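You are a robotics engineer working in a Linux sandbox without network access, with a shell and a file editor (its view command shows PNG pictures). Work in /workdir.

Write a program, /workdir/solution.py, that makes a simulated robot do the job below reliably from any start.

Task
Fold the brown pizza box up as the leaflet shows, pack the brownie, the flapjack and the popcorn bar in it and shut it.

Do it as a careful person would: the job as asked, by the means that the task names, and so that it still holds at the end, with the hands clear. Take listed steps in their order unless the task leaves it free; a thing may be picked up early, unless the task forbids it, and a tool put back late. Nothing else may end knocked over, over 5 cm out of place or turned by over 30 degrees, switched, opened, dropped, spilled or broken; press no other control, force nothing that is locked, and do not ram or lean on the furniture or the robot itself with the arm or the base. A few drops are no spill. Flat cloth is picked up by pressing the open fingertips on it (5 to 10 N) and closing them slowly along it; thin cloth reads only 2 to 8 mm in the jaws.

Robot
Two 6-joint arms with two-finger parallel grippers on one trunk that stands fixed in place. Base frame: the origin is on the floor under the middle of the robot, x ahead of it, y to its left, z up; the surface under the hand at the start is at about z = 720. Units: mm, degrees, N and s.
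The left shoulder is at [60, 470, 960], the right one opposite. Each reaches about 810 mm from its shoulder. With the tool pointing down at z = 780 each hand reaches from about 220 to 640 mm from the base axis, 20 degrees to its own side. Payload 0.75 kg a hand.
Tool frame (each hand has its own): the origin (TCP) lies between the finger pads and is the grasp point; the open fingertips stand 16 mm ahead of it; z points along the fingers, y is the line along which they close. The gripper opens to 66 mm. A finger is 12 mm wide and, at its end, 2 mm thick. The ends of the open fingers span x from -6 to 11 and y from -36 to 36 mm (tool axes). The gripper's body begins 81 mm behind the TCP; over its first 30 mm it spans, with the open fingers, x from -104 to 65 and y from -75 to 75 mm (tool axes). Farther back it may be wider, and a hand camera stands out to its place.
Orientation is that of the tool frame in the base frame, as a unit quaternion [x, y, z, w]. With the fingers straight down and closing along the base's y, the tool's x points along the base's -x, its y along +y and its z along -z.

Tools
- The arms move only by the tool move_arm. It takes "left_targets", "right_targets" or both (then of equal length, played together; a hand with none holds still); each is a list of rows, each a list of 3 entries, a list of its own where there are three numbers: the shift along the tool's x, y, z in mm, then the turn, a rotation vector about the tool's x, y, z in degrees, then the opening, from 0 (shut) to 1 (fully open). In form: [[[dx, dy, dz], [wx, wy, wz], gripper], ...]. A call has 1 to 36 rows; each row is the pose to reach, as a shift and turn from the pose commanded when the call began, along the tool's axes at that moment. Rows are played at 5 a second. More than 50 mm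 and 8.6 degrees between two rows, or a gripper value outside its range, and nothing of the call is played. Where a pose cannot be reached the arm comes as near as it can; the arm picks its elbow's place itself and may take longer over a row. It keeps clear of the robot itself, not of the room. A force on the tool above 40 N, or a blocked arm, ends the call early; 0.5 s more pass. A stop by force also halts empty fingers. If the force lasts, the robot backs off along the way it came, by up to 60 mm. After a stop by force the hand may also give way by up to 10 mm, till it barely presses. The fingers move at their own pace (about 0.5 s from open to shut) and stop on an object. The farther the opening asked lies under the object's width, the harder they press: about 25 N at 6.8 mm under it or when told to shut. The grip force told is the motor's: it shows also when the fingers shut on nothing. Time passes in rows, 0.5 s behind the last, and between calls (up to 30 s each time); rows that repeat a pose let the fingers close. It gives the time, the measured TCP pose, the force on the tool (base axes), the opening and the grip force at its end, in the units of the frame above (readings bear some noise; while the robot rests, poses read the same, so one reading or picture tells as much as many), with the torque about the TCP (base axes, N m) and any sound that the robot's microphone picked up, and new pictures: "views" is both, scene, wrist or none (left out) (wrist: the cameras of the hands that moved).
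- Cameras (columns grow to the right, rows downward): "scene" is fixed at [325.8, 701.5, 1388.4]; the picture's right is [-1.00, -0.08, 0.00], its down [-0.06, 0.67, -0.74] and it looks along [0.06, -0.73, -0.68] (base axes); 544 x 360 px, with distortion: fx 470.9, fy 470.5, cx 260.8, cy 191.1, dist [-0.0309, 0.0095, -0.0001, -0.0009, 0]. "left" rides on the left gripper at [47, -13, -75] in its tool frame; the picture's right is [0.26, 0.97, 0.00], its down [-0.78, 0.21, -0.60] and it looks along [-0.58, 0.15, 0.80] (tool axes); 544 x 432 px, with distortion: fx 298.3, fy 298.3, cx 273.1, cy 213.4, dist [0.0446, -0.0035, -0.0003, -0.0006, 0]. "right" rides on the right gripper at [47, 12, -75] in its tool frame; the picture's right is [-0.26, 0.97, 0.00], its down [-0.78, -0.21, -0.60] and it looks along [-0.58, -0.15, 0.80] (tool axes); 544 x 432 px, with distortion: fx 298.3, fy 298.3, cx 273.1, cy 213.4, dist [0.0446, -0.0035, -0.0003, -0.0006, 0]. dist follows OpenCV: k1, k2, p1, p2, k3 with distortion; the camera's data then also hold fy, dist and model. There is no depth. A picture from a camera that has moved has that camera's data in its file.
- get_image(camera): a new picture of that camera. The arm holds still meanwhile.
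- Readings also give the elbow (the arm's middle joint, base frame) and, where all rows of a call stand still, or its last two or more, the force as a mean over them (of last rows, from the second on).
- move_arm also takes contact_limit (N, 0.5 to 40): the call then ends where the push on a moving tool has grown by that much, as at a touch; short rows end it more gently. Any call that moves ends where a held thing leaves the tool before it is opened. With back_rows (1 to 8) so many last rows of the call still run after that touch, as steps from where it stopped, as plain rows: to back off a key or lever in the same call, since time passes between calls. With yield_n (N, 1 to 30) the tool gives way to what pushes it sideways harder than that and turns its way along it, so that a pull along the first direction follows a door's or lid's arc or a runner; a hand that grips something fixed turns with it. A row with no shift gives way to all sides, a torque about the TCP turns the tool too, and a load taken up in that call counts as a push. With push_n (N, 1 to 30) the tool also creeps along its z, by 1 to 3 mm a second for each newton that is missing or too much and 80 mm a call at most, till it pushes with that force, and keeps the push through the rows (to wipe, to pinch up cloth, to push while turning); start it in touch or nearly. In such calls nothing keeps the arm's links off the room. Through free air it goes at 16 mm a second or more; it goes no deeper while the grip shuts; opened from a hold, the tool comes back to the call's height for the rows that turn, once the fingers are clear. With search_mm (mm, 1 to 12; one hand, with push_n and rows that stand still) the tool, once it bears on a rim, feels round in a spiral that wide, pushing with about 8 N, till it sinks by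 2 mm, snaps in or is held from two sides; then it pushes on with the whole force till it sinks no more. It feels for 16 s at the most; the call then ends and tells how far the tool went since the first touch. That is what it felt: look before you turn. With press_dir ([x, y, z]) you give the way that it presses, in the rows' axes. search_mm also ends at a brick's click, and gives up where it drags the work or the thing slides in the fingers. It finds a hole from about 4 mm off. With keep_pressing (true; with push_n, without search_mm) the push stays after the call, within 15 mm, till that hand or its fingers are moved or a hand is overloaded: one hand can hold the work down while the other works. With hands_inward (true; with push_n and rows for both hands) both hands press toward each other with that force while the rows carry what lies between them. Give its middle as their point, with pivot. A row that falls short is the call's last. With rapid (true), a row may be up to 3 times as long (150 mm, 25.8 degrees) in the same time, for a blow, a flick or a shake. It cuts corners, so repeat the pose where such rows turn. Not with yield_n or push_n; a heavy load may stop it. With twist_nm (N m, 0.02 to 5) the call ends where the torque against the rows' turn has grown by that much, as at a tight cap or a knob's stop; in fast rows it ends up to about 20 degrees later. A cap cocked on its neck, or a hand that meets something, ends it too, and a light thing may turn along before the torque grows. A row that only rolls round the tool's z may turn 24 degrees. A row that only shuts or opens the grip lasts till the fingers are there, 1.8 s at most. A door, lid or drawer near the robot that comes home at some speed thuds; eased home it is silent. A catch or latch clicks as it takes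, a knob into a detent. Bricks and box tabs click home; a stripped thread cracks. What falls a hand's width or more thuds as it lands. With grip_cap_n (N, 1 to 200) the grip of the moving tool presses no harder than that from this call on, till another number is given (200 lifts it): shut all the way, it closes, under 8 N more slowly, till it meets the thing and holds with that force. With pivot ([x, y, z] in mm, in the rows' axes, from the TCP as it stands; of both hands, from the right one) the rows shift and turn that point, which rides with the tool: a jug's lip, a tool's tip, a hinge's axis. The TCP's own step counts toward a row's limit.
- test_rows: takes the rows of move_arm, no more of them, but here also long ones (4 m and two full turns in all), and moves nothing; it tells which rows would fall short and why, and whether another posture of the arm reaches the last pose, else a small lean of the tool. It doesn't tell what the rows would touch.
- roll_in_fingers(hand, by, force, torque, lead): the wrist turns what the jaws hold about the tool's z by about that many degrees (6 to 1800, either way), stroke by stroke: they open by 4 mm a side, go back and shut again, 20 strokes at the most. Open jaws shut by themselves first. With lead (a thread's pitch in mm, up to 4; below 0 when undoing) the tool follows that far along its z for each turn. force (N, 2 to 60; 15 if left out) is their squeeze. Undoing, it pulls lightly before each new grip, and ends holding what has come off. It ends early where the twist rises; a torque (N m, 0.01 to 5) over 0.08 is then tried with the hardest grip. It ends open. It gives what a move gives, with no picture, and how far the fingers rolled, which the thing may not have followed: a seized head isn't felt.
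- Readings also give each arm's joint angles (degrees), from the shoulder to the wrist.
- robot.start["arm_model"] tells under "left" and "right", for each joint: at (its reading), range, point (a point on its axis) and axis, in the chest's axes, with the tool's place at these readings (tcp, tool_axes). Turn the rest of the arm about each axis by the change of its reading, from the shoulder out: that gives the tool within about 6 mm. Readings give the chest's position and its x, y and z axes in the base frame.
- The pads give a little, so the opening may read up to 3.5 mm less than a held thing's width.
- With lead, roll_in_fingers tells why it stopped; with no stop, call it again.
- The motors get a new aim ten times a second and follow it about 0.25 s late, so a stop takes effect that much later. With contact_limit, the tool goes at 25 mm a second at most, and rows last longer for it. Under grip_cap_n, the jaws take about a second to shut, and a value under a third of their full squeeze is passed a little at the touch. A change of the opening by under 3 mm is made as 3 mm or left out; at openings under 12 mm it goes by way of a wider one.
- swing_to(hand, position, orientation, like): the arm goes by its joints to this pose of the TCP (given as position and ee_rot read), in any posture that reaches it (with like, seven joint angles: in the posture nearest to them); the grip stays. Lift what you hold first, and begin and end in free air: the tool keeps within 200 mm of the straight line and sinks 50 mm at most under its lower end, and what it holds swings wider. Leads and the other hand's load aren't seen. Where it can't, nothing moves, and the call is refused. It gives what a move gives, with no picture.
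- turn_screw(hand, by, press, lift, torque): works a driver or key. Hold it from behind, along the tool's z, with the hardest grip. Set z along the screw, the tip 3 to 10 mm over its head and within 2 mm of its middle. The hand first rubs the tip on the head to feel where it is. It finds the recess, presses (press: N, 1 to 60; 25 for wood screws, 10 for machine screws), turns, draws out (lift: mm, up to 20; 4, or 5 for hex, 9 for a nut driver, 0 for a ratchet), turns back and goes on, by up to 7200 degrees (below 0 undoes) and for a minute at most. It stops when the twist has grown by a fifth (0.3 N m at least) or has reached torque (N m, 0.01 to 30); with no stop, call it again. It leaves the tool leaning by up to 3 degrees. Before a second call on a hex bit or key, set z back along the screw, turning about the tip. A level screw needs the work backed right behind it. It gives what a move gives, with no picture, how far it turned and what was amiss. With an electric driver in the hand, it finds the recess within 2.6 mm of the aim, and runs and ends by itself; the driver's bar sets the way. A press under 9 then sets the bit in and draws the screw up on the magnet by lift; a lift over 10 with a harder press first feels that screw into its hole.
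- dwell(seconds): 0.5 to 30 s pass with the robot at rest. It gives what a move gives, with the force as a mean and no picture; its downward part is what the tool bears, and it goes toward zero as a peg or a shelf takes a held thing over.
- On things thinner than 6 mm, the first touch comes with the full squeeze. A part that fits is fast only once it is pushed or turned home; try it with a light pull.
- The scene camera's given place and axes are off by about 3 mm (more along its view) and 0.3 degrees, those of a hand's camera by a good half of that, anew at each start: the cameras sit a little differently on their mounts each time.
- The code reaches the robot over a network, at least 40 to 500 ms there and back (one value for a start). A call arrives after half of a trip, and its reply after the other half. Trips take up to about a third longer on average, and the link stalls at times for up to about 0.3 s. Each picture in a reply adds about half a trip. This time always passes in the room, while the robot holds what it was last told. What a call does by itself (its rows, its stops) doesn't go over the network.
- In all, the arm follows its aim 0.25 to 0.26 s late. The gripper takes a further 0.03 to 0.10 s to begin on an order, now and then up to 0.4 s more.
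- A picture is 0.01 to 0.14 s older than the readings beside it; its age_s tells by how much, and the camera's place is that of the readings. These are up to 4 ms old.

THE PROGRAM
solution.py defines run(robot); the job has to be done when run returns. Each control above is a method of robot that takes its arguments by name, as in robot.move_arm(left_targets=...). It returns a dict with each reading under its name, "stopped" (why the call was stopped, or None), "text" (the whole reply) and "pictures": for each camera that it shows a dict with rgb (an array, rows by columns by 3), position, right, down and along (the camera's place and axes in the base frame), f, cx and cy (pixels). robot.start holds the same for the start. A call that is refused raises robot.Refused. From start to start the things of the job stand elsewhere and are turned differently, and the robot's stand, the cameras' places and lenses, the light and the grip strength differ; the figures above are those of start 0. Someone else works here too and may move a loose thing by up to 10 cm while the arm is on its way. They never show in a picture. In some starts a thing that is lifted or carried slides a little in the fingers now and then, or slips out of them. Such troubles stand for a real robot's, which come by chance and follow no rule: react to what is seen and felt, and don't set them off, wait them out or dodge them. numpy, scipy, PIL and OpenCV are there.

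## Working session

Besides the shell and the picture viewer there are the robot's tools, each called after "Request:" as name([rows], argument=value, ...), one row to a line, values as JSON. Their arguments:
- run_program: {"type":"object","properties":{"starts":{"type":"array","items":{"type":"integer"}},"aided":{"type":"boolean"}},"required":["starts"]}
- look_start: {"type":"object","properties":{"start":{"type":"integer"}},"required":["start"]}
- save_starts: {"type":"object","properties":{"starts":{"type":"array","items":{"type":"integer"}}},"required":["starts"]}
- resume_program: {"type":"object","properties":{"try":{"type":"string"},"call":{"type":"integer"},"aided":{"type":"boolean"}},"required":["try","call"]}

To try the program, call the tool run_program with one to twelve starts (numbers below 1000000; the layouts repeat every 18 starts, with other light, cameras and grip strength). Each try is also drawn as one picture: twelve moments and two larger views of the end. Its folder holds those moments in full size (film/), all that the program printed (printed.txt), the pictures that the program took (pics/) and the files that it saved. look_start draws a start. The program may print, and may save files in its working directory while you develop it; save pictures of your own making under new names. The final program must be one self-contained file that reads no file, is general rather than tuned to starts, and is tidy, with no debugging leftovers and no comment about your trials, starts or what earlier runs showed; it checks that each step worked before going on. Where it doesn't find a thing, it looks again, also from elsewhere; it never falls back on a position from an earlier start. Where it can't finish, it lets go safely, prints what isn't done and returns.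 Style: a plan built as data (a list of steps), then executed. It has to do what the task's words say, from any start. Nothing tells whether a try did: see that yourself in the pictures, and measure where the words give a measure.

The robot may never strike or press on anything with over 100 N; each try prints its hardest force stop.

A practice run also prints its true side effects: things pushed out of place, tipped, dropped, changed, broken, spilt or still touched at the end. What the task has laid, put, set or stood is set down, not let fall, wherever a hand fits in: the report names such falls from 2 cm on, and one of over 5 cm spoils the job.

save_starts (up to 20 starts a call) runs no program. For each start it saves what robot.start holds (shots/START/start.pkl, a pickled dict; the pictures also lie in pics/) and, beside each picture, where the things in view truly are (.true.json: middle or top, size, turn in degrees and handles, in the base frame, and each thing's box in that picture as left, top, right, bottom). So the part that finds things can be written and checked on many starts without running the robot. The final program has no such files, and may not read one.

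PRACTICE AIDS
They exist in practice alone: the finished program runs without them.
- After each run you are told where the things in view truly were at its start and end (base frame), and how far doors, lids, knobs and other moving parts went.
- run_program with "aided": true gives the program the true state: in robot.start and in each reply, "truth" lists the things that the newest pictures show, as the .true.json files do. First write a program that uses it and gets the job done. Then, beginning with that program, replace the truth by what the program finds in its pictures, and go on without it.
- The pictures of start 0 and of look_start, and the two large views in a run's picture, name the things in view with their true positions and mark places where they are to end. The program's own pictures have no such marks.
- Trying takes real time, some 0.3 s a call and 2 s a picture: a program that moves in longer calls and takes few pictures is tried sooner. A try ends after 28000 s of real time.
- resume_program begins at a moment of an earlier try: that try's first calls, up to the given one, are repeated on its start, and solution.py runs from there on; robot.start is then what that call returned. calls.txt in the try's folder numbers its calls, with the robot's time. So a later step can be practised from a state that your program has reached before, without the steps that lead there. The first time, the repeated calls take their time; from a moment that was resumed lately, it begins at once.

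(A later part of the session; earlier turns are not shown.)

Request:
run_program(starts=[72,73,77,78,79,80,81,84,85,86,88,89], aided=true)

```text
start 72: the program ran to its end; ended at 1639 s after 662 calls; force stops 0; side effects: none; picture: runs/035_start72/film.png
truly, at the start (base frame, mm): brown pizza box middle [369.0, -119.0, 721.0], turned -165.0 degrees; brownie middle [451.0, 268.0, 736.0], turned -119.0 degrees; brown pizza box inside top [370.0, -121.0, 723.0], turned -165.0 degrees; flapjack middle [511.0, 232.0, 736.0], turned -123.0 degrees; popcorn bar middle [571.0, 196.0, 736.0], turned -120.0 degrees; small baking tray middle [511.0, 232.0, 723.0], turned -121.0 degrees; brown pizza box left side middle [477.0, -90.0, 721.0], turned to 0.0 degrees (shut 90.0, open 0.0); brown pizza box back wall middle [400.0, -231.0, 721.0], turned to -0.0 degrees (shut 90.0, open 0.0); brown pizza box front wall middle [339.0, -7.0, 721.0], turned to -0.0 degrees (shut 90.0, open 0.0); brown pizza box left back ear middle [507.0, -202.0, 721.0], turned to 0.0 degrees (shut 90.0, open 0.0); brown pizza box right side middle [262.0, -149.0, 721.0], turned to 0.0 degrees (shut 90.0, open 0.0); brown pizza box left front ear middle [445.0, 23.0, 721.0], turned to -0.0 degrees (shut 90.0, open 0.0); brown pizza box wall top middle [331.0, 20.0, 721.0], turned to -0.0 degrees (shut 90.0, open 0.0); brown pizza box right back ear middle [293.0, -260.0, 721.0], turned to 0.0 degrees (shut 90.0, open 0.0); brown pizza box inner wall middle [324.0, 46.0, 721.0], turned to 0.0 degrees (shut 90.0, open 0.0); brown pizza box right front ear middle [231.0, -35.0, 721.0], turned to -0.0 degrees (shut 90.0, open 0.0)
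truly, at the end (base frame, mm): brown pizza box wall top middle [397.0, 56.0, 771.0], turned to 88.3 degrees (shut 90.0, open 0.0); brown pizza box lid flap middle [397.0, 48.0, 754.0], turned to 88.1 degrees (shut 90.0, open 0.0); brown pizza box front wall middle [397.0, 60.0, 746.0], turned to 89.4 degrees (shut 90.0, open 0.0); brown pizza box inner wall middle [397.0, 53.0, 747.0], turned to 90.9 degrees (shut 90.0, open 0.0); brown pizza box lid middle [401.0, -39.0, 772.0], turned to 91.3 degrees (shut 90.0, open 0.0); brown pizza box left lid wing middle [482.0, -32.0, 753.0], turned to 91.0 degrees (shut 90.0, open 0.0); brown pizza box right lid wing middle [319.0, -39.0, 753.0], turned to 92.3 degrees (shut 90.0, open 0.0); brown pizza box left side middle [486.0, -29.0, 746.0], turned to 91.4 degrees (shut 90.0, open 0.0); brown pizza box right side middle [315.0, -35.0, 746.0], turned to 91.3 degrees (shut 90.0, open 0.0); brown pizza box back wall middle [404.0, -125.0, 746.0], turned to 87.4 degrees (shut 90.0, open 0.0); small baking tray middle [511.0, 232.0, 723.0], turned -121.0 degrees; leaflet middle [692.0, -143.0, 853.0], turned -100.0 degrees
truly, parts that move: brown pizza box left side turns from 90 (shut) to 0 (open) degrees: 0 at the start, 0 to 152 on the way, 91.4 at the end; brown pizza box back wall turns from 90 (shut) to 0 (open) degrees: -0 at the start, -0.5 to 90.6 on the way, 87.4 at the end; brown pizza box front wall turns from 90 (shut) to 0 (open) degrees: -0 at the start, -1 to 90.5 on the way, 89.4 at the end; brown pizza box left back ear turns from 90 (shut) to 0 (open) degrees: 0 at the start, -48.2 to 172 on the way, 92.1 at the end; brown pizza box right side turns from 90 (shut) to 0 (open) degrees: 0 at the start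, 0 to 154.9 on the way, 91.3 at the end; brown pizza box left front ear turns from 90 (shut) to 0 (open) degrees: -0 at the start, -48.3 to 160.6 on the way, 89.6 at the end; brown pizza box wall top turns from 90 (shut) to 0 (open) degrees: -0 at the start, -0.1 to 98 on the way, 88.3 at the end; brown pizza box right back ear turns from 90 (shut) to 0 (open) degrees: 0 at the start, -59.1 to 171.4 on the way, 90.3 at the end

start 73: the program ran to its end; ended at 1784 s after 667 calls; force stops 0; side effects: none; picture: runs/035_start73/film.png
truly, at the start (base frame, mm): brown pizza box middle [275.0, -86.0, 721.0], turned -162.0 degrees; brownie middle [420.0, 151.0, 736.0], turned -5.0 degrees; brown pizza box inside top [275.0, -88.0, 723.0], turned -162.0 degrees; flapjack middle [429.0, 220.0, 736.0], turned -9.0 degrees; popcorn bar middle [438.0, 290.0, 736.0], turned -6.0 degrees; brown pizza box left side middle [380.0, -52.0, 721.0], turned to 0.0 degrees (shut 90.0, open 0.0); small baking tray middle [429.0, 220.0, 723.0], turned -7.0 degrees; brown pizza box left front ear middle [344.0, 60.0, 721.0], turned to -0.0 degrees (shut 90.0, open 0.0); brown pizza box front wall middle [238.0, 24.0, 721.0], turned to -0.0 degrees (shut 90.0, open 0.0); brown pizza box left back ear middle [416.0, -162.0, 721.0], turned to 0.0 degrees (shut 90.0, open 0.0); brown pizza box back wall middle [311.0, -197.0, 721.0], turned to -0.0 degrees (shut 90.0, open 0.0); brown pizza box wall top middle [230.0, 51.0, 721.0], turned to -0.0 degrees (shut 90.0, open 0.0); brown pizza box inner wall middle [221.0, 77.0, 721.0], turned to 0.0 degrees (shut 90.0, open 0.0); brown pizza box right side middle [169.0, -121.0, 721.0], turned to 0.0 degrees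 (shut 90.0, open 0.0); brown pizza box right back ear middle [205.0, -231.0, 721.0], turned to 0.0 degrees (shut 90.0, open 0.0); brown pizza box left lid wing middle [442.0, -274.0, 721.0], turned to 0.0 degrees (shut 90.0, open 0.0)
truly, at the end (base frame, mm): brown pizza box inside top [415.0, -27.0, 723.0], turned -178.0 degrees; brown pizza box wall top middle [411.0, 63.0, 771.0], turned to 87.8 degrees (shut 90.0, open 0.0); brown pizza box front wall middle [411.0, 67.0, 746.0], turned to 89.4 degrees (shut 90.0, open 0.0); brown pizza box lid flap middle [411.0, 55.0, 750.0], turned to 86.9 degrees (shut 90.0, open 0.0); brown pizza box inner wall middle [411.0, 60.0, 747.0], turned to 91.4 degrees (shut 90.0, open 0.0); brown pizza box lid middle [415.0, -32.0, 770.0], turned to 92.8 degrees (shut 90.0, open 0.0); brown pizza box right lid wing middle [333.0, -32.0, 751.0], turned to 91.1 degrees (shut 90.0, open 0.0); brown pizza box left lid wing middle [497.0, -25.0, 751.0], turned to 89.0 degrees (shut 90.0, open 0.0); brown pizza box right side middle [329.0, -29.0, 746.0], turned to 91.2 degrees (shut 90.0, open 0.0); small baking tray middle [429.0, 221.0, 723.0], turned -7.0 degrees; brown pizza box left side middle [501.0, -21.0, 746.0], turned to 91.4 degrees (shut 90.0, open 0.0); brown pizza box back wall middle [419.0, -118.0, 746.0], turned to 87.5 degrees (shut 90.0, open 0.0); leaflet middle [653.0, -162.0, 853.0], turned -78.0 degrees
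truly, parts that move: brown pizza box left side turns from 90 (shut) to 0 (open) degrees: 0 at the start, 0 to 159 on the way, 91.4 at the end; brown pizza box left front ear turns from 90 (shut) to 0 (open) degrees: -0 at the start, -72.5 to 168.1 on the way, 89.6 at the end; brown pizza box front wall turns from 90 (shut) to 0 (open) degrees: -0 at the start, -1.1 to 90.5 on the way, 89.4 at the end; brown pizza box left back ear turns from 90 (shut) to 0 (open) degrees: 0 at the start, -72.5 to 172 on the way, 90.7 at the end; brown pizza box back wall turns from 90 (shut) to 0 (open) degrees: -0 at the start, -0.4 to 90.6 on the way, 87.5 at the end; brown pizza box wall top turns from 90 (shut) to 0 (open) degrees: -0 at the start, -0 to 98.1 on the way, 87.8 at the end; brown pizza box inner wall turns from 90 (shut) to 0 (open) degrees: 0 at the start, -1 to 109.2 on the way, 91.4 at the end; brown pizza box right side turns from 90 (shut) to 0 (open) degrees: 0 at the start, 0 to 153.6 on the way, 91.2 at the end

start 77: the program ran to its end; ended at 897 s after 351 calls; force stops 0; side effects: bake box inner is still touched; picture: runs/035_start77/film.png
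truly, at the start (base frame, mm): brown pizza box middle [291.0, -183.0, 721.0], turned -160.0 degrees; brownie middle [431.0, 243.0, 736.0], turned 135.0 degrees; brown pizza box inside top [292.0, -184.0, 723.0], turned -160.0 degrees; flapjack middle [380.0, 195.0, 736.0], turned 131.0 degrees; popcorn bar middle [329.0, 147.0, 736.0], turned 134.0 degrees; small baking tray middle [380.0, 195.0, 723.0], turned 133.0 degrees; brown pizza box left side middle [395.0, -145.0, 721.0], turned to 0.0 degrees (shut 90.0, open 0.0); brown pizza box left front ear middle [355.0, -34.0, 721.0], turned to -0.0 degrees (shut 90.0, open 0.0); brown pizza box front wall middle [251.0, -74.0, 721.0], turned to -0.0 degrees (shut 90.0, open 0.0); brown pizza box wall top middle [241.0, -48.0, 721.0], turned to -0.0 degrees (shut 90.0, open 0.0); brown pizza box inner wall middle [232.0, -22.0, 721.0], turned to 0.0 degrees (shut 90.0, open 0.0); brown pizza box left back ear middle [435.0, -253.0, 721.0], turned to 0.0 degrees (shut 90.0, open 0.0); brown pizza box back wall middle [331.0, -292.0, 721.0], turned to -0.0 degrees (shut 90.0, open 0.0); brown pizza box right side middle [187.0, -221.0, 721.0], turned to 0.0 degrees (shut 90.0, open 0.0); leaflet middle [620.0, -258.0, 853.0], turned -96.0 degrees; brown pizza box right back ear middle [227.0, -330.0, 721.0], turned to 0.0 degrees (shut 90.0, open 0.0)
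truly, at the end (base frame, mm): brown pizza box middle [277.0, -111.0, 722.0], turned -168.0 degrees; brownie middle [431.0, 243.0, 736.0], turned 135.0 degrees; brown pizza box inside top [277.0, -113.0, 723.0], turned -168.0 degrees; flapjack middle [380.0, 195.0, 736.0], turned 131.0 degrees; popcorn bar middle [329.0, 147.0, 736.0], turned 134.0 degrees; brown pizza box left back ear middle [360.0, -183.0, 753.0], turned to 93.6 degrees (shut 90.0, open 0.0); brown pizza box left side middle [368.0, -93.0, 746.0], turned to 73.9 degrees (shut 90.0, open 0.0); brown pizza box back wall middle [301.0, -225.0, 722.0], turned to 0.0 degrees (shut 90.0, open 0.0); brown pizza box left front ear middle [323.0, -11.0, 754.0], turned to 87.5 degrees (shut 90.0, open 0.0); brown pizza box right back ear middle [237.0, -209.0, 747.0], turned to 91.7 degrees (shut 90.0, open 0.0); brown pizza box left lid wing middle [423.0, -317.0, 722.0], turned to 0.1 degrees (shut 90.0, open 0.0); brown pizza box lid middle [323.0, -334.0, 722.0], turned to 0.1 degrees (shut 90.0, open 0.0); leaflet middle [620.0, -258.0, 853.0], turned -96.0 degrees; brown pizza box right side middle [192.0, -129.0, 747.0], turned to 89.2 degrees (shut 90.0, open 0.0); brown pizza box front wall middle [253.0, 2.0, 722.0], turned to -1.1 degrees (shut 90.0, open 0.0); brown pizza box right front ear middle [203.0, -37.0, 747.0], turned to 89.6 degrees (shut 90.0, open 0.0)
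truly, parts that move: brown pizza box left side turns from 90 (shut) to 0 (open) degrees: 0 at the start, 0 to 154.9 on the way, 73.9 at the end; brown pizza box left front ear turns from 90 (shut) to 0 (open) degrees: -0 at the start, -58.5 to 162.2 on the way, 87.5 at the end; brown pizza box front wall turns from 90 (shut) to 0 (open) degrees: -0 at the start, -1.2 to 6.4 on the way, -1.1 at the end; brown pizza box wall top turns from 90 (shut) to 0 (open) degrees: -0 at the start, -0 to 147.1 on the way, 97.1 at the end; brown pizza box inner wall turns from 90 (shut) to 0 (open) degrees: 0 at the start, -1.4 to 25.5 on the way, 14.1 at the end; brown pizza box left back ear turns from 90 (shut) to 0 (open) degrees: 0 at the start, -58.5 to 172 on the way, 93.6 at the end; brown pizza box back wall turns from 90 (shut) to 0 (open) degrees: -0 at the start, -0.3 to 0.5 on the way, 0 at the end; brown pizza box right side turns from 90 (shut) to 0 (open) degrees: 0 at the start, 0 to 154 on the way, 89.2 at the end
FAILED 6

start 78: the program ran to its end; ended at 1698 s after 707 calls; force stops 0; side effects: none; picture: runs/035_start78/film.png
truly, at the start (base frame, mm): brown pizza box middle [306.0, -83.0, 721.0], turned -153.0 degrees; brownie middle [392.0, 375.0, 736.0], turned 109.0 degrees; brown pizza box inside top [307.0, -85.0, 723.0], turned -153.0 degrees; flapjack middle [325.0, 355.0, 736.0], turned 105.0 degrees; popcorn bar middle [258.0, 335.0, 736.0], turned 108.0 degrees; small baking tray middle [325.0, 355.0, 723.0], turned 107.0 degrees; brown pizza box front wall middle [253.0, 20.0, 721.0], turned to -0.0 degrees (shut 90.0, open 0.0); brown pizza box wall top middle [240.0, 45.0, 721.0], turned to -0.0 degrees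 (shut 90.0, open 0.0); brown pizza box inner wall middle [228.0, 69.0, 721.0], turned to 0.0 degrees (shut 90.0, open 0.0); brown pizza box left side middle [405.0, -32.0, 721.0], turned to 0.0 degrees (shut 90.0, open 0.0); brown pizza box left front ear middle [351.0, 72.0, 721.0], turned to -0.0 degrees (shut 90.0, open 0.0); brown pizza box right side middle [207.0, -134.0, 721.0], turned to 0.0 degrees (shut 90.0, open 0.0); brown pizza box back wall middle [359.0, -187.0, 721.0], turned to -0.0 degrees (shut 90.0, open 0.0); brown pizza box left back ear middle [458.0, -135.0, 721.0], turned to 0.0 degrees (shut 90.0, open 0.0); brown pizza box right back ear middle [261.0, -237.0, 721.0], turned to 0.0 degrees (shut 90.0, open 0.0); leaflet middle [609.0, -11.0, 853.0], turned -82.0 degrees
truly, at the end (base frame, mm): brown pizza box inside top [397.0, -39.0, 723.0], turned -178.0 degrees; brown pizza box wall top middle [394.0, 51.0, 771.0], turned to 88.4 degrees (shut 90.0, open 0.0); brown pizza box lid flap middle [394.0, 43.0, 751.0], turned to 87.2 degrees (shut 90.0, open 0.0); brown pizza box front wall middle [394.0, 54.0, 746.0], turned to 89.4 degrees (shut 90.0, open 0.0); brown pizza box inner wall middle [394.0, 47.0, 747.0], turned to 90.8 degrees (shut 90.0, open 0.0); brown pizza box lid middle [397.0, -44.0, 771.0], turned to 92.4 degrees (shut 90.0, open 0.0); brown pizza box left lid wing middle [478.0, -39.0, 752.0], turned to 91.2 degrees (shut 90.0, open 0.0); brown pizza box right lid wing middle [315.0, -44.0, 752.0], turned to 90.4 degrees (shut 90.0, open 0.0); brown pizza box left side middle [483.0, -35.0, 746.0], turned to 91.5 degrees (shut 90.0, open 0.0); brown pizza box right side middle [310.0, -40.0, 746.0], turned to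 90.0 degrees (shut 90.0, open 0.0); brown pizza box back wall middle [400.0, -130.0, 746.0], turned to 87.4 degrees (shut 90.0, open 0.0); leaflet middle [609.0, -11.0, 853.0], turned -82.0 degrees; small baking tray middle [325.0, 355.0, 723.0], turned 107.0 degrees
truly, parts that move: brown pizza box front wall turns from 90 (shut) to 0 (open) degrees: -0 at the start, -1 to 90.5 on the way, 89.4 at the end; brown pizza box wall top turns from 90 (shut) to 0 (open) degrees: -0 at the start, -0.1 to 98.1 on the way, 88.4 at the end; brown pizza box inner wall turns from 90 (shut) to 0 (open) degrees: 0 at the start, -1.4 to 110.2 on the way, 90.8 at the end; brown pizza box left side turns from 90 (shut) to 0 (open) degrees: 0 at the start, 0 to 158.7 on the way, 91.5 at the end; brown pizza box left front ear turns from 90 (shut) to 0 (open) degrees: -0 at the start, -71.4 to 157.3 on the way, 89.6 at the end; brown pizza box right side turns from 90 (shut) to 0 (open) degrees: 0 at the start, 0 to 152 on the way, 90 at the end; brown pizza box back wall turns from 90 (shut) to 0 (open) degrees: -0 at the start, -0.3 to 90.6 on the way, 87.4 at the end; brown pizza box left back ear turns from 90 (shut) to 0 (open) degrees: 0 at the start, -71.3 to 172 on the way, 91.8 at the end

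start 79: the program ran to its end; ended at 1377 s after 541 calls; force stops 0; side effects: none; picture: runs/035_start79/film.png
truly, at the start (base frame, mm): brown pizza box middle [298.0, 31.0, 721.0], turned 148.0 degrees; brownie middle [232.0, 301.0, 736.0], turned -74.0 degrees; brown pizza box inside top [297.0, 30.0, 723.0], turned 148.0 degrees; flapjack middle [300.0, 318.0, 736.0], turned -78.0 degrees; popcorn bar middle [367.0, 335.0, 736.0], turned -75.0 degrees; brown pizza box left side middle [392.0, -28.0, 721.0], turned to -0.0 degrees (shut 90.0, open 0.0); brown pizza box front wall middle [360.0, 130.0, 721.0], turned to -0.0 degrees (shut 90.0, open 0.0); brown pizza box left front ear middle [455.0, 72.0, 721.0], turned to -0.0 degrees (shut 90.0, open 0.0); brown pizza box back wall middle [236.0, -67.0, 721.0], turned to -0.0 degrees (shut 90.0, open 0.0); brown pizza box wall top middle [375.0, 153.0, 721.0], turned to -0.0 degrees (shut 90.0, open 0.0); brown pizza box left back ear middle [331.0, -126.0, 721.0], turned to 0.0 degrees (shut 90.0, open 0.0); small baking tray middle [300.0, 318.0, 723.0], turned -76.0 degrees; brown pizza box right side middle [204.0, 90.0, 721.0], turned to 0.0 degrees (shut 90.0, open 0.0); leaflet middle [596.0, -35.0, 853.0], turned -93.0 degrees; brown pizza box inner wall middle [389.0, 177.0, 721.0], turned to -0.0 degrees (shut 90.0, open 0.0); brown pizza box right front ear middle [266.0, 190.0, 721.0], turned to -0.0 degrees (shut 90.0, open 0.0)
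truly, at the end (base frame, mm): brown pizza box inside top [377.0, 64.0, 723.0], turned 174.0 degrees; brown pizza box wall top middle [385.0, 153.0, 771.0], turned to 88.7 degrees (shut 90.0, open 0.0); brown pizza box front wall middle [386.0, 157.0, 746.0], turned to 89.4 degrees (shut 90.0, open 0.0); brown pizza box lid flap middle [385.0, 145.0, 749.0], turned to 86.8 degrees (shut 90.0, open 0.0); brown pizza box inner wall middle [385.0, 150.0, 747.0], turned to 90.4 degrees (shut 90.0, open 0.0); brown pizza box lid middle [376.0, 58.0, 770.0], turned to 92.9 degrees (shut 90.0, open 0.0); brown pizza box left lid wing middle [457.0, 53.0, 751.0], turned to 92.4 degrees (shut 90.0, open 0.0); brown pizza box right lid wing middle [297.0, 69.0, 751.0], turned to 95.9 degrees (shut 90.0, open 0.0); brown pizza box left side middle [462.0, 57.0, 746.0], turned to 91.5 degrees (shut 90.0, open 0.0); brown pizza box right side middle [291.0, 74.0, 746.0], turned to 89.6 degrees (shut 90.0, open 0.0); brown pizza box back wall middle [368.0, -27.0, 746.0], turned to 87.5 degrees (shut 90.0, open 0.0); small baking tray middle [300.0, 318.0, 723.0], turned -76.0 degrees; leaflet middle [596.0, -35.0, 853.0], turned -93.0 degrees
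truly, parts that move: brown pizza box left side turns from 90 (shut) to 0 (open) degrees: -0 at the start, -0 to 158.5 on the way, 91.5 at the end; brown pizza box front wall turns from 90 (shut) to 0 (open) degrees: -0 at the start, -0.1 to 90.5 on the way, 89.4 at the end; brown pizza box left front ear turns from 90 (shut) to 0 (open) degrees: -0 at the start, -70.8 to 161.9 on the way, 89.6 at the end; brown pizza box back wall turns from 90 (shut) to 0 (open) degrees: -0 at the start, -0.4 to 90.6 on the way, 87.5 at the end; brown pizza box wall top turns from 90 (shut) to 0 (open) degrees: -0 at the start, -0.1 to 98 on the way, 88.7 at the end; brown pizza box left back ear turns from 90 (shut) to 0 (open) degrees: 0 at the start, -70.7 to 172 on the way, 90.5 at the end; brown pizza box right side turns from 90 (shut) to 0 (open) degrees: 0 at the start, 0 to 148.1 on the way, 89.6 at the end; brown pizza box inner wall turns from 90 (shut) to 0 (open) degrees: -0 at the start, -0 to 109.7 on the way, 90.4 at the end

start 80: the program ran to its end; ended at 1624 s after 591 calls; force stops 2, the hardest at 49 N; side effects: none; picture: runs/035_start80/film.png
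truly, at the start (base frame, mm): brown pizza box middle [327.0, -141.0, 721.0], turned 154.0 degrees; brownie middle [302.0, 289.0, 736.0], turned -130.0 degrees; brown pizza box inside top [327.0, -142.0, 723.0], turned 154.0 degrees; flapjack middle [354.0, 242.0, 736.0], turned -134.0 degrees; popcorn bar middle [406.0, 196.0, 736.0], turned -131.0 degrees; brown pizza box front wall middle [379.0, -36.0, 721.0], turned to -0.0 degrees (shut 90.0, open 0.0); brown pizza box wall top middle [391.0, -11.0, 721.0], turned to -0.0 degrees (shut 90.0, open 0.0); brown pizza box inner wall middle [403.0, 13.0, 721.0], turned to 0.0 degrees (shut 90.0, open 0.0); brown pizza box right front ear middle [280.0, 14.0, 721.0], turned to -0.0 degrees (shut 90.0, open 0.0); brown pizza box right side middle [228.0, -91.0, 721.0], turned to 0.0 degrees (shut 90.0, open 0.0); brown pizza box left front ear middle [479.0, -84.0, 721.0], turned to -0.0 degrees (shut 90.0, open 0.0); brown pizza box left side middle [427.0, -190.0, 721.0], turned to 0.0 degrees (shut 90.0, open 0.0); small baking tray middle [354.0, 242.0, 723.0], turned -132.0 degrees; brown pizza box back wall middle [276.0, -245.0, 721.0], turned to -0.0 degrees (shut 90.0, open 0.0); brown pizza box right back ear middle [177.0, -195.0, 721.0], turned to 0.0 degrees (shut 90.0, open 0.0); leaflet middle [632.0, -166.0, 853.0], turned -88.0 degrees
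truly, at the end (base frame, mm): brown pizza box inside top [411.0, 0.0, 723.0], turned -175.0 degrees; brown pizza box wall top middle [403.0, 90.0, 771.0], turned to 88.4 degrees (shut 90.0, open 0.0); brown pizza box lid flap middle [404.0, 81.0, 753.0], turned to 87.8 degrees (shut 90.0, open 0.0); brown pizza box front wall middle [403.0, 93.0, 746.0], turned to 89.4 degrees (shut 90.0, open 0.0); brown pizza box inner wall middle [404.0, 86.0, 747.0], turned to 90.8 degrees (shut 90.0, open 0.0); brown pizza box lid middle [411.0, -6.0, 772.0], turned to 91.7 degrees (shut 90.0, open 0.0); brown pizza box right lid wing middle [331.0, -9.0, 753.0], turned to 94.8 degrees (shut 90.0, open 0.0); brown pizza box left lid wing middle [491.0, 4.0, 753.0], turned to 95.1 degrees (shut 90.0, open 0.0); small baking tray middle [354.0, 242.0, 723.0], turned -132.0 degrees; brown pizza box right side middle [324.0, -6.0, 746.0], turned to 90.0 degrees (shut 90.0, open 0.0); brown pizza box left side middle [496.0, 8.0, 746.0], turned to 91.4 degrees (shut 90.0, open 0.0); brown pizza box back wall middle [418.0, -91.0, 746.0], turned to 87.4 degrees (shut 90.0, open 0.0); leaflet middle [632.0, -166.0, 853.0], turned -88.0 degrees
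truly, parts that move: brown pizza box front wall turns from 90 (shut) to 0 (open) degrees: -0 at the start, -0.1 to 90.5 on the way, 89.4 at the end; brown pizza box wall top turns from 90 (shut) to 0 (open) degrees: -0 at the start, -0.1 to 97.7 on the way, 88.4 at the end; brown pizza box inner wall turns from 90 (shut) to 0 (open) degrees: 0 at the start, -1.2 to 109.5 on the way, 90.8 at the end; brown pizza box right front ear turns from 90 (shut) to 0 (open) degrees: -0 at the start, -45.8 to 162.5 on the way, 89.6 at the end; brown pizza box right side turns from 90 (shut) to 0 (open) degrees: 0 at the start, 0 to 151.1 on the way, 90 at the end; brown pizza box left front ear turns from 90 (shut) to 0 (open) degrees: -0 at the start, -66.6 to 163.9 on the way, 89.6 at the end; brown pizza box left side turns from 90 (shut) to 0 (open) degrees: 0 at the start, 0 to 157.2 on the way, 91.4 at the end; brown pizza box back wall turns from 90 (shut) to 0 (open) degrees: -0 at the start, -0.2 to 90.6 on the way, 87.4 at the end

start 81: the program ran to its end; ended at 1738 s after 682 calls; force stops 2, the hardest at 46 N; side effects: none; picture: runs/035_start81/film.png
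truly, at the start (base frame, mm): brown pizza box middle [382.0, -154.0, 721.0], turned 170.0 degrees; brownie middle [358.0, 233.0, 736.0], turned -87.0 degrees; brown pizza box inside top [381.0, -156.0, 723.0], turned 170.0 degrees; flapjack middle [428.0, 234.0, 736.0], turned -91.0 degrees; popcorn bar middle [498.0, 235.0, 736.0], turned -88.0 degrees; brown pizza box front wall middle [403.0, -40.0, 721.0], turned to -0.0 degrees (shut 90.0, open 0.0); brown pizza box right front ear middle [294.0, -19.0, 721.0], turned to -0.0 degrees (shut 90.0, open 0.0); brown pizza box right side middle [272.0, -134.0, 721.0], turned to 0.0 degrees (shut 90.0, open 0.0); brown pizza box wall top middle [408.0, -13.0, 721.0], turned to -0.0 degrees (shut 90.0, open 0.0); small baking tray middle [428.0, 234.0, 723.0], turned -89.0 degrees; brown pizza box inner wall middle [413.0, 14.0, 721.0], turned to 0.0 degrees (shut 90.0, open 0.0); brown pizza box left front ear middle [512.0, -59.0, 721.0], turned to -0.0 degrees (shut 90.0, open 0.0); brown pizza box left side middle [491.0, -174.0, 721.0], turned to 0.0 degrees (shut 90.0, open 0.0); brown pizza box back wall middle [361.0, -269.0, 721.0], turned to -0.0 degrees (shut 90.0, open 0.0); brown pizza box right back ear middle [252.0, -248.0, 721.0], turned to 0.0 degrees (shut 90.0, open 0.0); brown pizza box left back ear middle [470.0, -288.0, 721.0], turned to 0.0 degrees (shut 90.0, open 0.0)
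truly, at the end (base frame, mm): brown pizza box wall top middle [400.0, 76.0, 771.0], turned to 88.2 degrees (shut 90.0, open 0.0); brown pizza box lid flap middle [401.0, 68.0, 754.0], turned to 88.2 degrees (shut 90.0, open 0.0); brown pizza box front wall middle [400.0, 79.0, 746.0], turned to 89.4 degrees (shut 90.0, open 0.0); brown pizza box inner wall middle [401.0, 72.0, 747.0], turned to 90.9 degrees (shut 90.0, open 0.0); brown pizza box lid middle [405.0, -20.0, 773.0], turned to 91.3 degrees (shut 90.0, open 0.0); brown pizza box left lid wing middle [486.0, -12.0, 753.0], turned to 93.0 degrees (shut 90.0, open 0.0); small baking tray middle [428.0, 234.0, 723.0], turned -89.0 degrees; brown pizza box right lid wing middle [323.0, -20.0, 753.0], turned to 90.7 degrees (shut 90.0, open 0.0); brown pizza box left side middle [491.0, -8.0, 746.0], turned to 91.5 degrees (shut 90.0, open 0.0); brown pizza box right side middle [319.0, -17.0, 746.0], turned to 91.3 degrees (shut 90.0, open 0.0); brown pizza box back wall middle [410.0, -105.0, 746.0], turned to 87.4 degrees (shut 90.0, open 0.0); leaflet middle [701.0, -20.0, 853.0], turned -101.0 degrees
truly, parts that move: brown pizza box front wall turns from 90 (shut) to 0 (open) degrees: -0 at the start, -1.1 to 90.5 on the way, 89.4 at the end; brown pizza box right front ear turns from 90 (shut) to 0 (open) degrees: -0 at the start, -65.1 to 165.7 on the way, 89.6 at the end; brown pizza box right side turns from 90 (shut) to 0 (open) degrees: 0 at the start, 0 to 156.6 on the way, 91.3 at the end; brown pizza box wall top turns from 90 (shut) to 0 (open) degrees: -0 at the start, -0 to 98.1 on the way, 88.2 at the end; brown pizza box inner wall turns from 90 (shut) to 0 (open) degrees: 0 at the start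, -1.5 to 109.7 on the way, 90.9 at the end; brown pizza box left front ear turns from 90 (shut) to 0 (open) degrees: -0 at the start, -71.1 to 160.1 on the way, 89.6 at the end; brown pizza box left side turns from 90 (shut) to 0 (open) degrees: 0 at the start, 0 to 158.6 on the way, 91.5 at the end; brown pizza box back wall turns from 90 (shut) to 0 (open) degrees: -0 at the start, -0.3 to 90.5 on the way, 87.4 at the end

start 84: the program ran to its end; ended at 218 s after 84 calls; force stops 0; side effects: none; picture: runs/035_start84/film.png
truly, at the start (base frame, mm): brown pizza box middle [366.0, -72.0, 721.0], turned -162.0 degrees; brownie middle [421.0, 251.0, 736.0], turned 42.0 degrees; brown pizza box inside top [366.0, -74.0, 723.0], turned -162.0 degrees; flapjack middle [376.0, 305.0, 736.0], turned 38.0 degrees; popcorn bar middle [332.0, 358.0, 736.0], turned 41.0 degrees; brown pizza box right front ear middle [224.0, 6.0, 721.0], turned to -0.0 degrees (shut 90.0, open 0.0); brown pizza box right side middle [260.0, -106.0, 721.0], turned to 0.0 degrees (shut 90.0, open 0.0); brown pizza box front wall middle [330.0, 39.0, 721.0], turned to -0.0 degrees (shut 90.0, open 0.0); brown pizza box wall top middle [322.0, 65.0, 721.0], turned to -0.0 degrees (shut 90.0, open 0.0); brown pizza box inner wall middle [313.0, 91.0, 721.0], turned to 0.0 degrees (shut 90.0, open 0.0); small baking tray middle [376.0, 305.0, 723.0], turned 40.0 degrees; brown pizza box left front ear middle [435.0, 74.0, 721.0], turned to -0.0 degrees (shut 90.0, open 0.0); brown pizza box right back ear middle [296.0, -216.0, 721.0], turned to 0.0 degrees (shut 90.0, open 0.0); brown pizza box left side middle [472.0, -38.0, 721.0], turned to 0.0 degrees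 (shut 90.0, open 0.0); brown pizza box back wall middle [402.0, -183.0, 721.0], turned to -0.0 degrees (shut 90.0, open 0.0); brown pizza box left back ear middle [507.0, -148.0, 721.0], turned to 0.0 degrees (shut 90.0, open 0.0)
truly, at the end (base frame, mm): brown pizza box middle [366.0, -72.0, 721.0], turned -162.0 degrees; brownie middle [421.0, 251.0, 736.0], turned 42.0 degrees; brown pizza box inside top [366.0, -74.0, 723.0], turned -162.0 degrees; flapjack middle [376.0, 305.0, 736.0], turned 38.0 degrees; popcorn bar middle [332.0, 358.0, 736.0], turned 41.0 degrees; brown pizza box back wall middle [402.0, -183.0, 721.0], turned to -0.0 degrees (shut 90.0, open 0.0); brown pizza box right back ear middle [296.0, -216.0, 721.0], turned to 0.0 degrees (shut 90.0, open 0.0); brown pizza box lid middle [436.0, -288.0, 721.0], turned to 0.0 degrees (shut 90.0, open 0.0); brown pizza box left back ear middle [507.0, -148.0, 721.0], turned to 0.0 degrees (shut 90.0, open 0.0); brown pizza box right lid wing middle [341.0, -323.0, 721.0], turned to 0.0 degrees (shut 90.0, open 0.0); brown pizza box right side middle [260.0, -106.0, 721.0], turned to 0.0 degrees (shut 90.0, open 0.0); brown pizza box left lid wing middle [533.0, -260.0, 721.0], turned to 0.0 degrees (shut 90.0, open 0.0); brown pizza box left side middle [472.0, -38.0, 721.0], turned to 0.0 degrees (shut 90.0, open 0.0); brown pizza box right front ear middle [224.0, 6.0, 721.0], turned to -0.0 degrees (shut 90.0, open 0.0); brown pizza box inner wall middle [313.0, 91.0, 721.0], turned to 0.0 degrees (shut 90.0, open 0.0); brown pizza box lid flap middle [469.0, -390.0, 721.0], turned to 0.0 degrees (shut 90.0, open 0.0)
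truly, parts that move: brown pizza box right front ear turns from 90 (shut) to 0 (open) degrees: -0 at the start, -0 to -0 on the way, -0 at the end; brown pizza box right side turns from 90 (shut) to 0 (open) degrees: 0 at the start, 0 to 0 on the way, 0 at the end; brown pizza box front wall turns from 90 (shut) to 0 (open) degrees: -0 at the start, -0 to -0 on the way, -0 at the end; brown pizza box wall top turns from 90 (shut) to 0 (open) degrees: -0 at the start, -0 to -0 on the way, -0 at the end; brown pizza box inner wall turns from 90 (shut) to 0 (open) degrees: 0 at the start, 0 to 0 on the way, 0 at the end; brown pizza box left front ear turns from 90 (shut) to 0 (open) degrees: -0 at the start, -0 to -0 on the way, -0 at the end; brown pizza box right back ear turns from 90 (shut) to 0 (open) degrees: 0 at the start, 0 to 0 on the way, 0 at the end; brown pizza box left side turns from 90 (shut) to 0 (open) degrees: 0 at the start, 0 to 0 on the way, 0 at the end
EXC the blank, the leaflet and the bars are not all to be seen

start 85: the program ran to its end; ended at 1309 s after 535 calls; force stops 0; side effects: none; picture: runs/035_start85/film.png
truly, at the start (base frame, mm): brown pizza box middle [370.0, -101.0, 721.0], turned -179.0 degrees; brownie middle [454.0, 145.0, 736.0], turned 4.0 degrees; brown pizza box inside top [370.0, -103.0, 723.0], turned -179.0 degrees; flapjack middle [452.0, 215.0, 736.0], turned 0.0 degrees; popcorn bar middle [450.0, 285.0, 736.0], turned 3.0 degrees; small baking tray middle [452.0, 215.0, 723.0], turned 2.0 degrees; brown pizza box right side middle [259.0, -103.0, 721.0], turned to 0.0 degrees (shut 90.0, open 0.0); brown pizza box front wall middle [368.0, 15.0, 721.0], turned to -0.0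 degrees (shut 90.0, open 0.0); brown pizza box back wall middle [371.0, -217.0, 721.0], turned to -0.0 degrees (shut 90.0, open 0.0); brown pizza box inner wall middle [367.0, 70.0, 721.0], turned to 0.0 degrees (shut 90.0, open 0.0); brown pizza box right back ear middle [261.0, -219.0, 721.0], turned to 0.0 degrees (shut 90.0, open 0.0); brown pizza box right front ear middle [257.0, 15.0, 721.0], turned to -0.0 degrees (shut 90.0, open 0.0); brown pizza box left side middle [481.0, -100.0, 721.0], turned to 0.0 degrees (shut 90.0, open 0.0); brown pizza box wall top middle [368.0, 43.0, 721.0], turned to -0.0 degrees (shut 90.0, open 0.0); brown pizza box left back ear middle [482.0, -215.0, 721.0], turned to 0.0 degrees (shut 90.0, open 0.0); brown pizza box left front ear middle [479.0, 18.0, 721.0], turned to -0.0 degrees (shut 90.0, open 0.0)
truly, at the end (base frame, mm): brown pizza box inside top [398.0, -39.0, 723.0], turned -179.0 degrees; brown pizza box wall top middle [397.0, 51.0, 771.0], turned to 83.1 degrees (shut 90.0, open 0.0); brown pizza box lid flap middle [397.0, 43.0, 752.0], turned to 87.6 degrees (shut 90.0, open 0.0); brown pizza box front wall middle [397.0, 55.0, 746.0], turned to 89.5 degrees (shut 90.0, open 0.0); brown pizza box inner wall middle [397.0, 48.0, 747.0], turned to 96.0 degrees (shut 90.0, open 0.0); brown pizza box lid middle [398.0, -44.0, 771.0], turned to 91.9 degrees (shut 90.0, open 0.0); brown pizza box left lid wing middle [479.0, -39.0, 752.0], turned to 93.2 degrees (shut 90.0, open 0.0); brown pizza box right lid wing middle [317.0, -42.0, 752.0], turned to 93.2 degrees (shut 90.0, open 0.0); brown pizza box left side middle [485.0, -36.0, 746.0], turned to 90.1 degrees (shut 90.0, open 0.0); brown pizza box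 right side middle [312.0, -39.0, 746.0], turned to 89.6 degrees (shut 90.0, open 0.0); small baking tray middle [452.0, 215.0, 723.0], turned 2.0 degrees; brown pizza box back wall middle [400.0, -130.0, 746.0], turned to 87.4 degrees (shut 90.0, open 0.0); leaflet middle [610.0, -197.0, 853.0], turned -95.0 degrees
truly, parts that move: brown pizza box right side turns from 90 (shut) to 0 (open) degrees: 0 at the start, 0 to 145.9 on the way, 89.6 at the end; brown pizza box front wall turns from 90 (shut) to 0 (open) degrees: -0 at the start, -0.2 to 90.6 on the way, 89.5 at the end; brown pizza box back wall turns from 90 (shut) to 0 (open) degrees: -0 at the start, -0.4 to 90.5 on the way, 87.4 at the end; brown pizza box inner wall turns from 90 (shut) to 0 (open) degrees: 0 at the start, -0.8 to 109 on the way, 96 at the end; brown pizza box right back ear turns from 90 (shut) to 0 (open) degrees: 0 at the start, -27.2 to 166.2 on the way, 89.7 at the end; brown pizza box right front ear turns from 90 (shut) to 0 (open) degrees: -0 at the start, -27.2 to 165.7 on the way, 89.6 at the end; brown pizza box left side turns from 90 (shut) to 0 (open) degrees: 0 at the start, 0 to 147 on the way, 90.1 at the end; brown pizza box wall top turns from 90 (shut) to 0 (open) degrees: -0 at the start, -0 to 98.4 on the way, 83.1 at the end

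start 86: the program ran to its end; ended at 1670 s after 613 calls; force stops 2, the hardest at 40 N; side effects: none; picture: runs/035_start86/film.png
truly, at the start (base frame, mm): brown pizza box middle [326.0, -134.0, 721.0], turned -169.0 degrees; brownie middle [452.0, 137.0, 736.0], turned -32.0 degrees; brown pizza box inside top [326.0, -136.0, 723.0], turned -169.0 degrees; flapjack middle [491.0, 195.0, 736.0], turned -36.0 degrees; popcorn bar middle [530.0, 253.0, 736.0], turned -33.0 degrees; brown pizza box left side middle [435.0, -113.0, 721.0], turned to 0.0 degrees (shut 90.0, open 0.0); brown pizza box left back ear middle [457.0, -227.0, 721.0], turned to 0.0 degrees (shut 90.0, open 0.0); brown pizza box back wall middle [348.0, -248.0, 721.0], turned to -0.0 degrees (shut 90.0, open 0.0); brown pizza box left front ear middle [412.0, 2.0, 721.0], turned to -0.0 degrees (shut 90.0, open 0.0); brown pizza box front wall middle [304.0, -20.0, 721.0], turned to -0.0 degrees (shut 90.0, open 0.0); brown pizza box wall top middle [298.0, 7.0, 721.0], turned to -0.0 degrees (shut 90.0, open 0.0); brown pizza box right side middle [217.0, -156.0, 721.0], turned to -0.0 degrees (shut 90.0, open 0.0); brown pizza box inner wall middle [293.0, 34.0, 721.0], turned to 0.0 degrees (shut 90.0, open 0.0); brown pizza box right back ear middle [239.0, -269.0, 721.0], turned to 0.0 degrees (shut 90.0, open 0.0); leaflet middle [664.0, -211.0, 853.0], turned -88.0 degrees; brown pizza box left lid wing middle [470.0, -341.0, 721.0], turned to 0.0 degrees (shut 90.0, open 0.0)
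truly, at the end (base frame, mm): brown pizza box inside top [389.0, -42.0, 723.0], turned -179.0 degrees; brown pizza box wall top middle [388.0, 48.0, 771.0], turned to 88.6 degrees (shut 90.0, open 0.0); brown pizza box front wall middle [388.0, 51.0, 746.0], turned to 89.4 degrees (shut 90.0, open 0.0); brown pizza box inner wall middle [388.0, 44.0, 747.0], turned to 90.6 degrees (shut 90.0, open 0.0); brown pizza box lid flap middle [388.0, 40.0, 746.0], turned to 85.9 degrees (shut 90.0, open 0.0); brown pizza box lid middle [389.0, -47.0, 768.0], turned to 93.9 degrees (shut 90.0, open 0.0); brown pizza box right lid wing middle [308.0, -46.0, 749.0], turned to 91.9 degrees (shut 90.0, open 0.0); brown pizza box left lid wing middle [471.0, -44.0, 749.0], turned to 92.5 degrees (shut 90.0, open 0.0); brown pizza box right side middle [303.0, -41.0, 746.0], turned to 89.6 degrees (shut 90.0, open 0.0); brown pizza box left side middle [475.0, -39.0, 746.0], turned to 91.5 degrees (shut 90.0, open 0.0); small baking tray middle [491.0, 195.0, 723.0], turned -34.0 degrees; brown pizza box back wall middle [391.0, -133.0, 746.0], turned to 87.5 degrees (shut 90.0, open 0.0); leaflet middle [664.0, -211.0, 853.0], turned -88.0 degrees
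truly, parts that move: brown pizza box left side turns from 90 (shut) to 0 (open) degrees: 0 at the start, 0 to 159.3 on the way, 91.5 at the end; brown pizza box left back ear turns from 90 (shut) to 0 (open) degrees: 0 at the start, -73.4 to 172 on the way, 93.6 at the end; brown pizza box back wall turns from 90 (shut) to 0 (open) degrees: -0 at the start, -0.4 to 90.6 on the way, 87.5 at the end; brown pizza box left front ear turns from 90 (shut) to 0 (open) degrees: -0 at the start, -73.5 to 160.9 on the way, 89.6 at the end; brown pizza box front wall turns from 90 (shut) to 0 (open) degrees: -0 at the start, -0.5 to 90.5 on the way, 89.4 at the end; brown pizza box wall top turns from 90 (shut) to 0 (open) degrees: -0 at the start, -0 to 97.6 on the way, 88.6 at the end; brown pizza box right side turns from 90 (shut) to 0 (open) degrees: -0 at the start, -0.1 to 146.5 on the way, 89.6 at the end; brown pizza box inner wall turns from 90 (shut) to 0 (open) degrees: 0 at the start, -1.3 to 109.9 on the way, 90.6 at the end

start 88: the program ran to its end; ended at 1498 s after 629 calls; force stops 0; side effects: none; picture: runs/035_start88/film.png
truly, at the start (base frame, mm): brown pizza box middle [494.0, -207.0, 721.0], turned 172.0 degrees; brownie middle [539.0, 196.0, 736.0], turned -118.0 degrees; brown pizza box inside top [494.0, -209.0, 723.0], turned 172.0 degrees; flapjack middle [600.0, 161.0, 736.0], turned -122.0 degrees; popcorn bar middle [661.0, 126.0, 736.0], turned -119.0 degrees; brown pizza box right side middle [384.0, -190.0, 721.0], turned to 0.0 degrees (shut 90.0, open 0.0); brown pizza box right back ear middle [367.0, -305.0, 721.0], turned to 0.0 degrees (shut 90.0, open 0.0); brown pizza box right front ear middle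 [402.0, -74.0, 721.0], turned to -0.0 degrees (shut 90.0, open 0.0); brown pizza box back wall middle [477.0, -322.0, 721.0], turned to -0.0 degrees (shut 90.0, open 0.0); brown pizza box front wall middle [511.0, -92.0, 721.0], turned to -0.0 degrees (shut 90.0, open 0.0); brown pizza box wall top middle [515.0, -64.0, 721.0], turned to -0.0 degrees (shut 90.0, open 0.0); brown pizza box inner wall middle [519.0, -37.0, 721.0], turned to 0.0 degrees (shut 90.0, open 0.0); brown pizza box right lid wing middle [360.0, -420.0, 721.0], turned to 0.0 degrees (shut 90.0, open 0.0); brown pizza box left side middle [604.0, -223.0, 721.0], turned to 0.0 degrees (shut 90.0, open 0.0); brown pizza box lid middle [461.0, -432.0, 721.0], turned to 0.0 degrees (shut 90.0, open 0.0); brown pizza box left back ear middle [587.0, -338.0, 721.0], turned to 0.0 degrees (shut 90.0, open 0.0)
truly, at the end (base frame, mm): brown pizza box middle [449.0, -36.0, 721.0], turned 174.0 degrees; brown pizza box inside top [449.0, -37.0, 723.0], turned 174.0 degrees; brown pizza box wall top middle [458.0, 52.0, 771.0], turned to 89.1 degrees (shut 90.0, open 0.0); brown pizza box lid flap middle [457.0, 44.0, 751.0], turned to 87.5 degrees (shut 90.0, open 0.0); brown pizza box front wall middle [458.0, 56.0, 746.0], turned to 89.4 degrees (shut 90.0, open 0.0); brown pizza box inner wall middle [457.0, 49.0, 746.0], turned to 90.1 degrees (shut 90.0, open 0.0); brown pizza box lid middle [448.0, -43.0, 771.0], turned to 92.2 degrees (shut 90.0, open 0.0); brown pizza box left lid wing middle [528.0, -47.0, 752.0], turned to 95.8 degrees (shut 90.0, open 0.0); brown pizza box right lid wing middle [368.0, -31.0, 752.0], turned to 92.6 degrees (shut 90.0, open 0.0); brown pizza box left side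 middle [535.0, -44.0, 746.0], turned to 89.6 degrees (shut 90.0, open 0.0); brown pizza box right side middle [363.0, -27.0, 746.0], turned to 91.3 degrees (shut 90.0, open 0.0); brown pizza box back wall middle [440.0, -128.0, 746.0], turned to 87.5 degrees (shut 90.0, open 0.0); small baking tray middle [600.0, 161.0, 723.0], turned -120.0 degrees; leaflet middle [767.0, -208.0, 853.0], turned -83.0 degrees
truly, parts that move: brown pizza box right side turns from 90 (shut) to 0 (open) degrees: 0 at the start, 0 to 151.2 on the way, 91.3 at the end; brown pizza box right back ear turns from 90 (shut) to 0 (open) degrees: 0 at the start, -46.2 to 172 on the way, 91.2 at the end; brown pizza box right front ear turns from 90 (shut) to 0 (open) degrees: -0 at the start, -46.2 to 161.9 on the way, 89.6 at the end; brown pizza box back wall turns from 90 (shut) to 0 (open) degrees: -0 at the start, -0.5 to 90.6 on the way, 87.5 at the end; brown pizza box front wall turns from 90 (shut) to 0 (open) degrees: -0 at the start, -2.6 to 90.5 on the way, 89.4 at the end; brown pizza box wall top turns from 90 (shut) to 0 (open) degrees: -0 at the start, -0 to 97.1 on the way, 89.1 at the end; brown pizza box inner wall turns from 90 (shut) to 0 (open) degrees: 0 at the start, -3.3 to 107.9 on the way, 90.1 at the end; brown pizza box right lid wing turns from 90 (shut) to 0 (open) degrees: 0 at the start, 0 to 170.4 on the way, 92.6 at the end

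start 89: the program ran to its end; ended at 1042 s after 436 calls; force stops 5, the hardest at 45 N; side effects: bake tray was pushed out of place; picture: runs/035_start89/film.png
truly, at the start (base frame, mm): brown pizza box middle [374.0, -255.0, 721.0], turned -164.0 degrees; brownie middle [400.0, 74.0, 736.0], turned -45.0 degrees; brown pizza box inside top [374.0, -257.0, 723.0], turned -164.0 degrees; flapjack middle [451.0, 122.0, 736.0], turned -49.0 degrees; popcorn bar middle [502.0, 170.0, 736.0], turned -46.0 degrees; brown pizza box front wall middle [342.0, -143.0, 721.0], turned to -0.0 degrees (shut 90.0, open 0.0); brown pizza box wall top middle [335.0, -116.0, 721.0], turned to -0.0 degrees (shut 90.0, open 0.0); brown pizza box right side middle [267.0, -285.0, 721.0], turned to 0.0 degrees (shut 90.0, open 0.0); brown pizza box left side middle [481.0, -225.0, 721.0], turned to 0.0 degrees (shut 90.0, open 0.0); brown pizza box right front ear middle [235.0, -172.0, 721.0], turned to -0.0 degrees (shut 90.0, open 0.0); brown pizza box inner wall middle [327.0, -90.0, 721.0], turned to 0.0 degrees (shut 90.0, open 0.0); brown pizza box left front ear middle [449.0, -112.0, 721.0], turned to -0.0 degrees (shut 90.0, open 0.0); brown pizza box back wall middle [405.0, -367.0, 721.0], turned to -0.0 degrees (shut 90.0, open 0.0); brown pizza box right back ear middle [298.0, -397.0, 721.0], turned to 0.0 degrees (shut 90.0, open 0.0); brown pizza box left back ear middle [512.0, -337.0, 721.0], turned to 0.0 degrees (shut 90.0, open 0.0); small baking tray middle [451.0, 122.0, 723.0], turned -47.0 degrees
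truly, at the end (base frame, mm): brown pizza box middle [338.0, -93.0, 721.0], turned -146.0 degrees; brownie middle [351.0, 145.0, 736.0], turned -67.0 degrees; brown pizza box inside top [339.0, -94.0, 723.0], turned -146.0 degrees; flapjack middle [416.0, 170.0, 736.0], turned -71.0 degrees; popcorn bar middle [482.0, 196.0, 736.0], turned -68.0 degrees; brown pizza box inner wall middle [257.0, 27.0, 761.0], turned to 0.2 degrees (shut 90.0, open 0.0); brown pizza box wall top middle [259.0, 24.0, 734.0], turned to 70.0 degrees (shut 90.0, open 0.0); brown pizza box left front ear middle [335.0, 12.0, 745.0], turned to 89.6 degrees (shut 90.0, open 0.0); brown pizza box front wall middle [273.0, 3.0, 726.0], turned to 10.5 degrees (shut 90.0, open 0.0); brown pizza box left back ear middle [435.0, -132.0, 745.0], turned to 92.9 degrees (shut 90.0, open 0.0); brown pizza box right back ear middle [337.0, -199.0, 748.0], turned to 92.3 degrees (shut 90.0, open 0.0); brown pizza box right front ear middle [241.0, -56.0, 748.0], turned to 96.2 degrees (shut 90.0, open 0.0); brown pizza box back wall middle [403.0, -189.0, 722.0], turned to 0.0 degrees (shut 90.0, open 0.0); brown pizza box left side middle [409.0, -44.0, 746.0], turned to 91.9 degrees (shut 90.0, open 0.0); brown pizza box right side middle [265.0, -142.0, 746.0], turned to 86.0 degrees (shut 90.0, open 0.0); brown pizza box lid middle [466.0, -280.0, 722.0], turned to -0.0 degrees (shut 90.0, open 0.0)
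truly, parts that move: brown pizza box front wall turns from 90 (shut) to 0 (open) degrees: -0 at the start, -0.3 to 23.6 on the way, 10.5 at the end; brown pizza box wall top turns from 90 (shut) to 0 (open) degrees: -0 at the start, -0 to 127.1 on the way, 70 at the end; brown pizza box right side turns from 90 (shut) to 0 (open) degrees: 0 at the start, 0 to 145 on the way, 86 at the end; brown pizza box left side turns from 90 (shut) to 0 (open) degrees: 0 at the start, 0 to 159.4 on the way, 91.9 at the end; brown pizza box right front ear turns from 90 (shut) to 0 (open) degrees: -0 at the start, -10.4 to 163.6 on the way, 96.2 at the end; brown pizza box inner wall turns from 90 (shut) to 0 (open) degrees: 0 at the start, -6.2 to 14.3 on the way, 0.2 at the end; brown pizza box left front ear turns from 90 (shut) to 0 (open) degrees: -0 at the start, -73.7 to 166.4 on the way, 89.6 at the end; brown pizza box back wall turns from 90 (shut) to 0 (open) degrees: -0 at the start, -0.2 to 0.3 on the way, 0 at the end
FAILED 6
```

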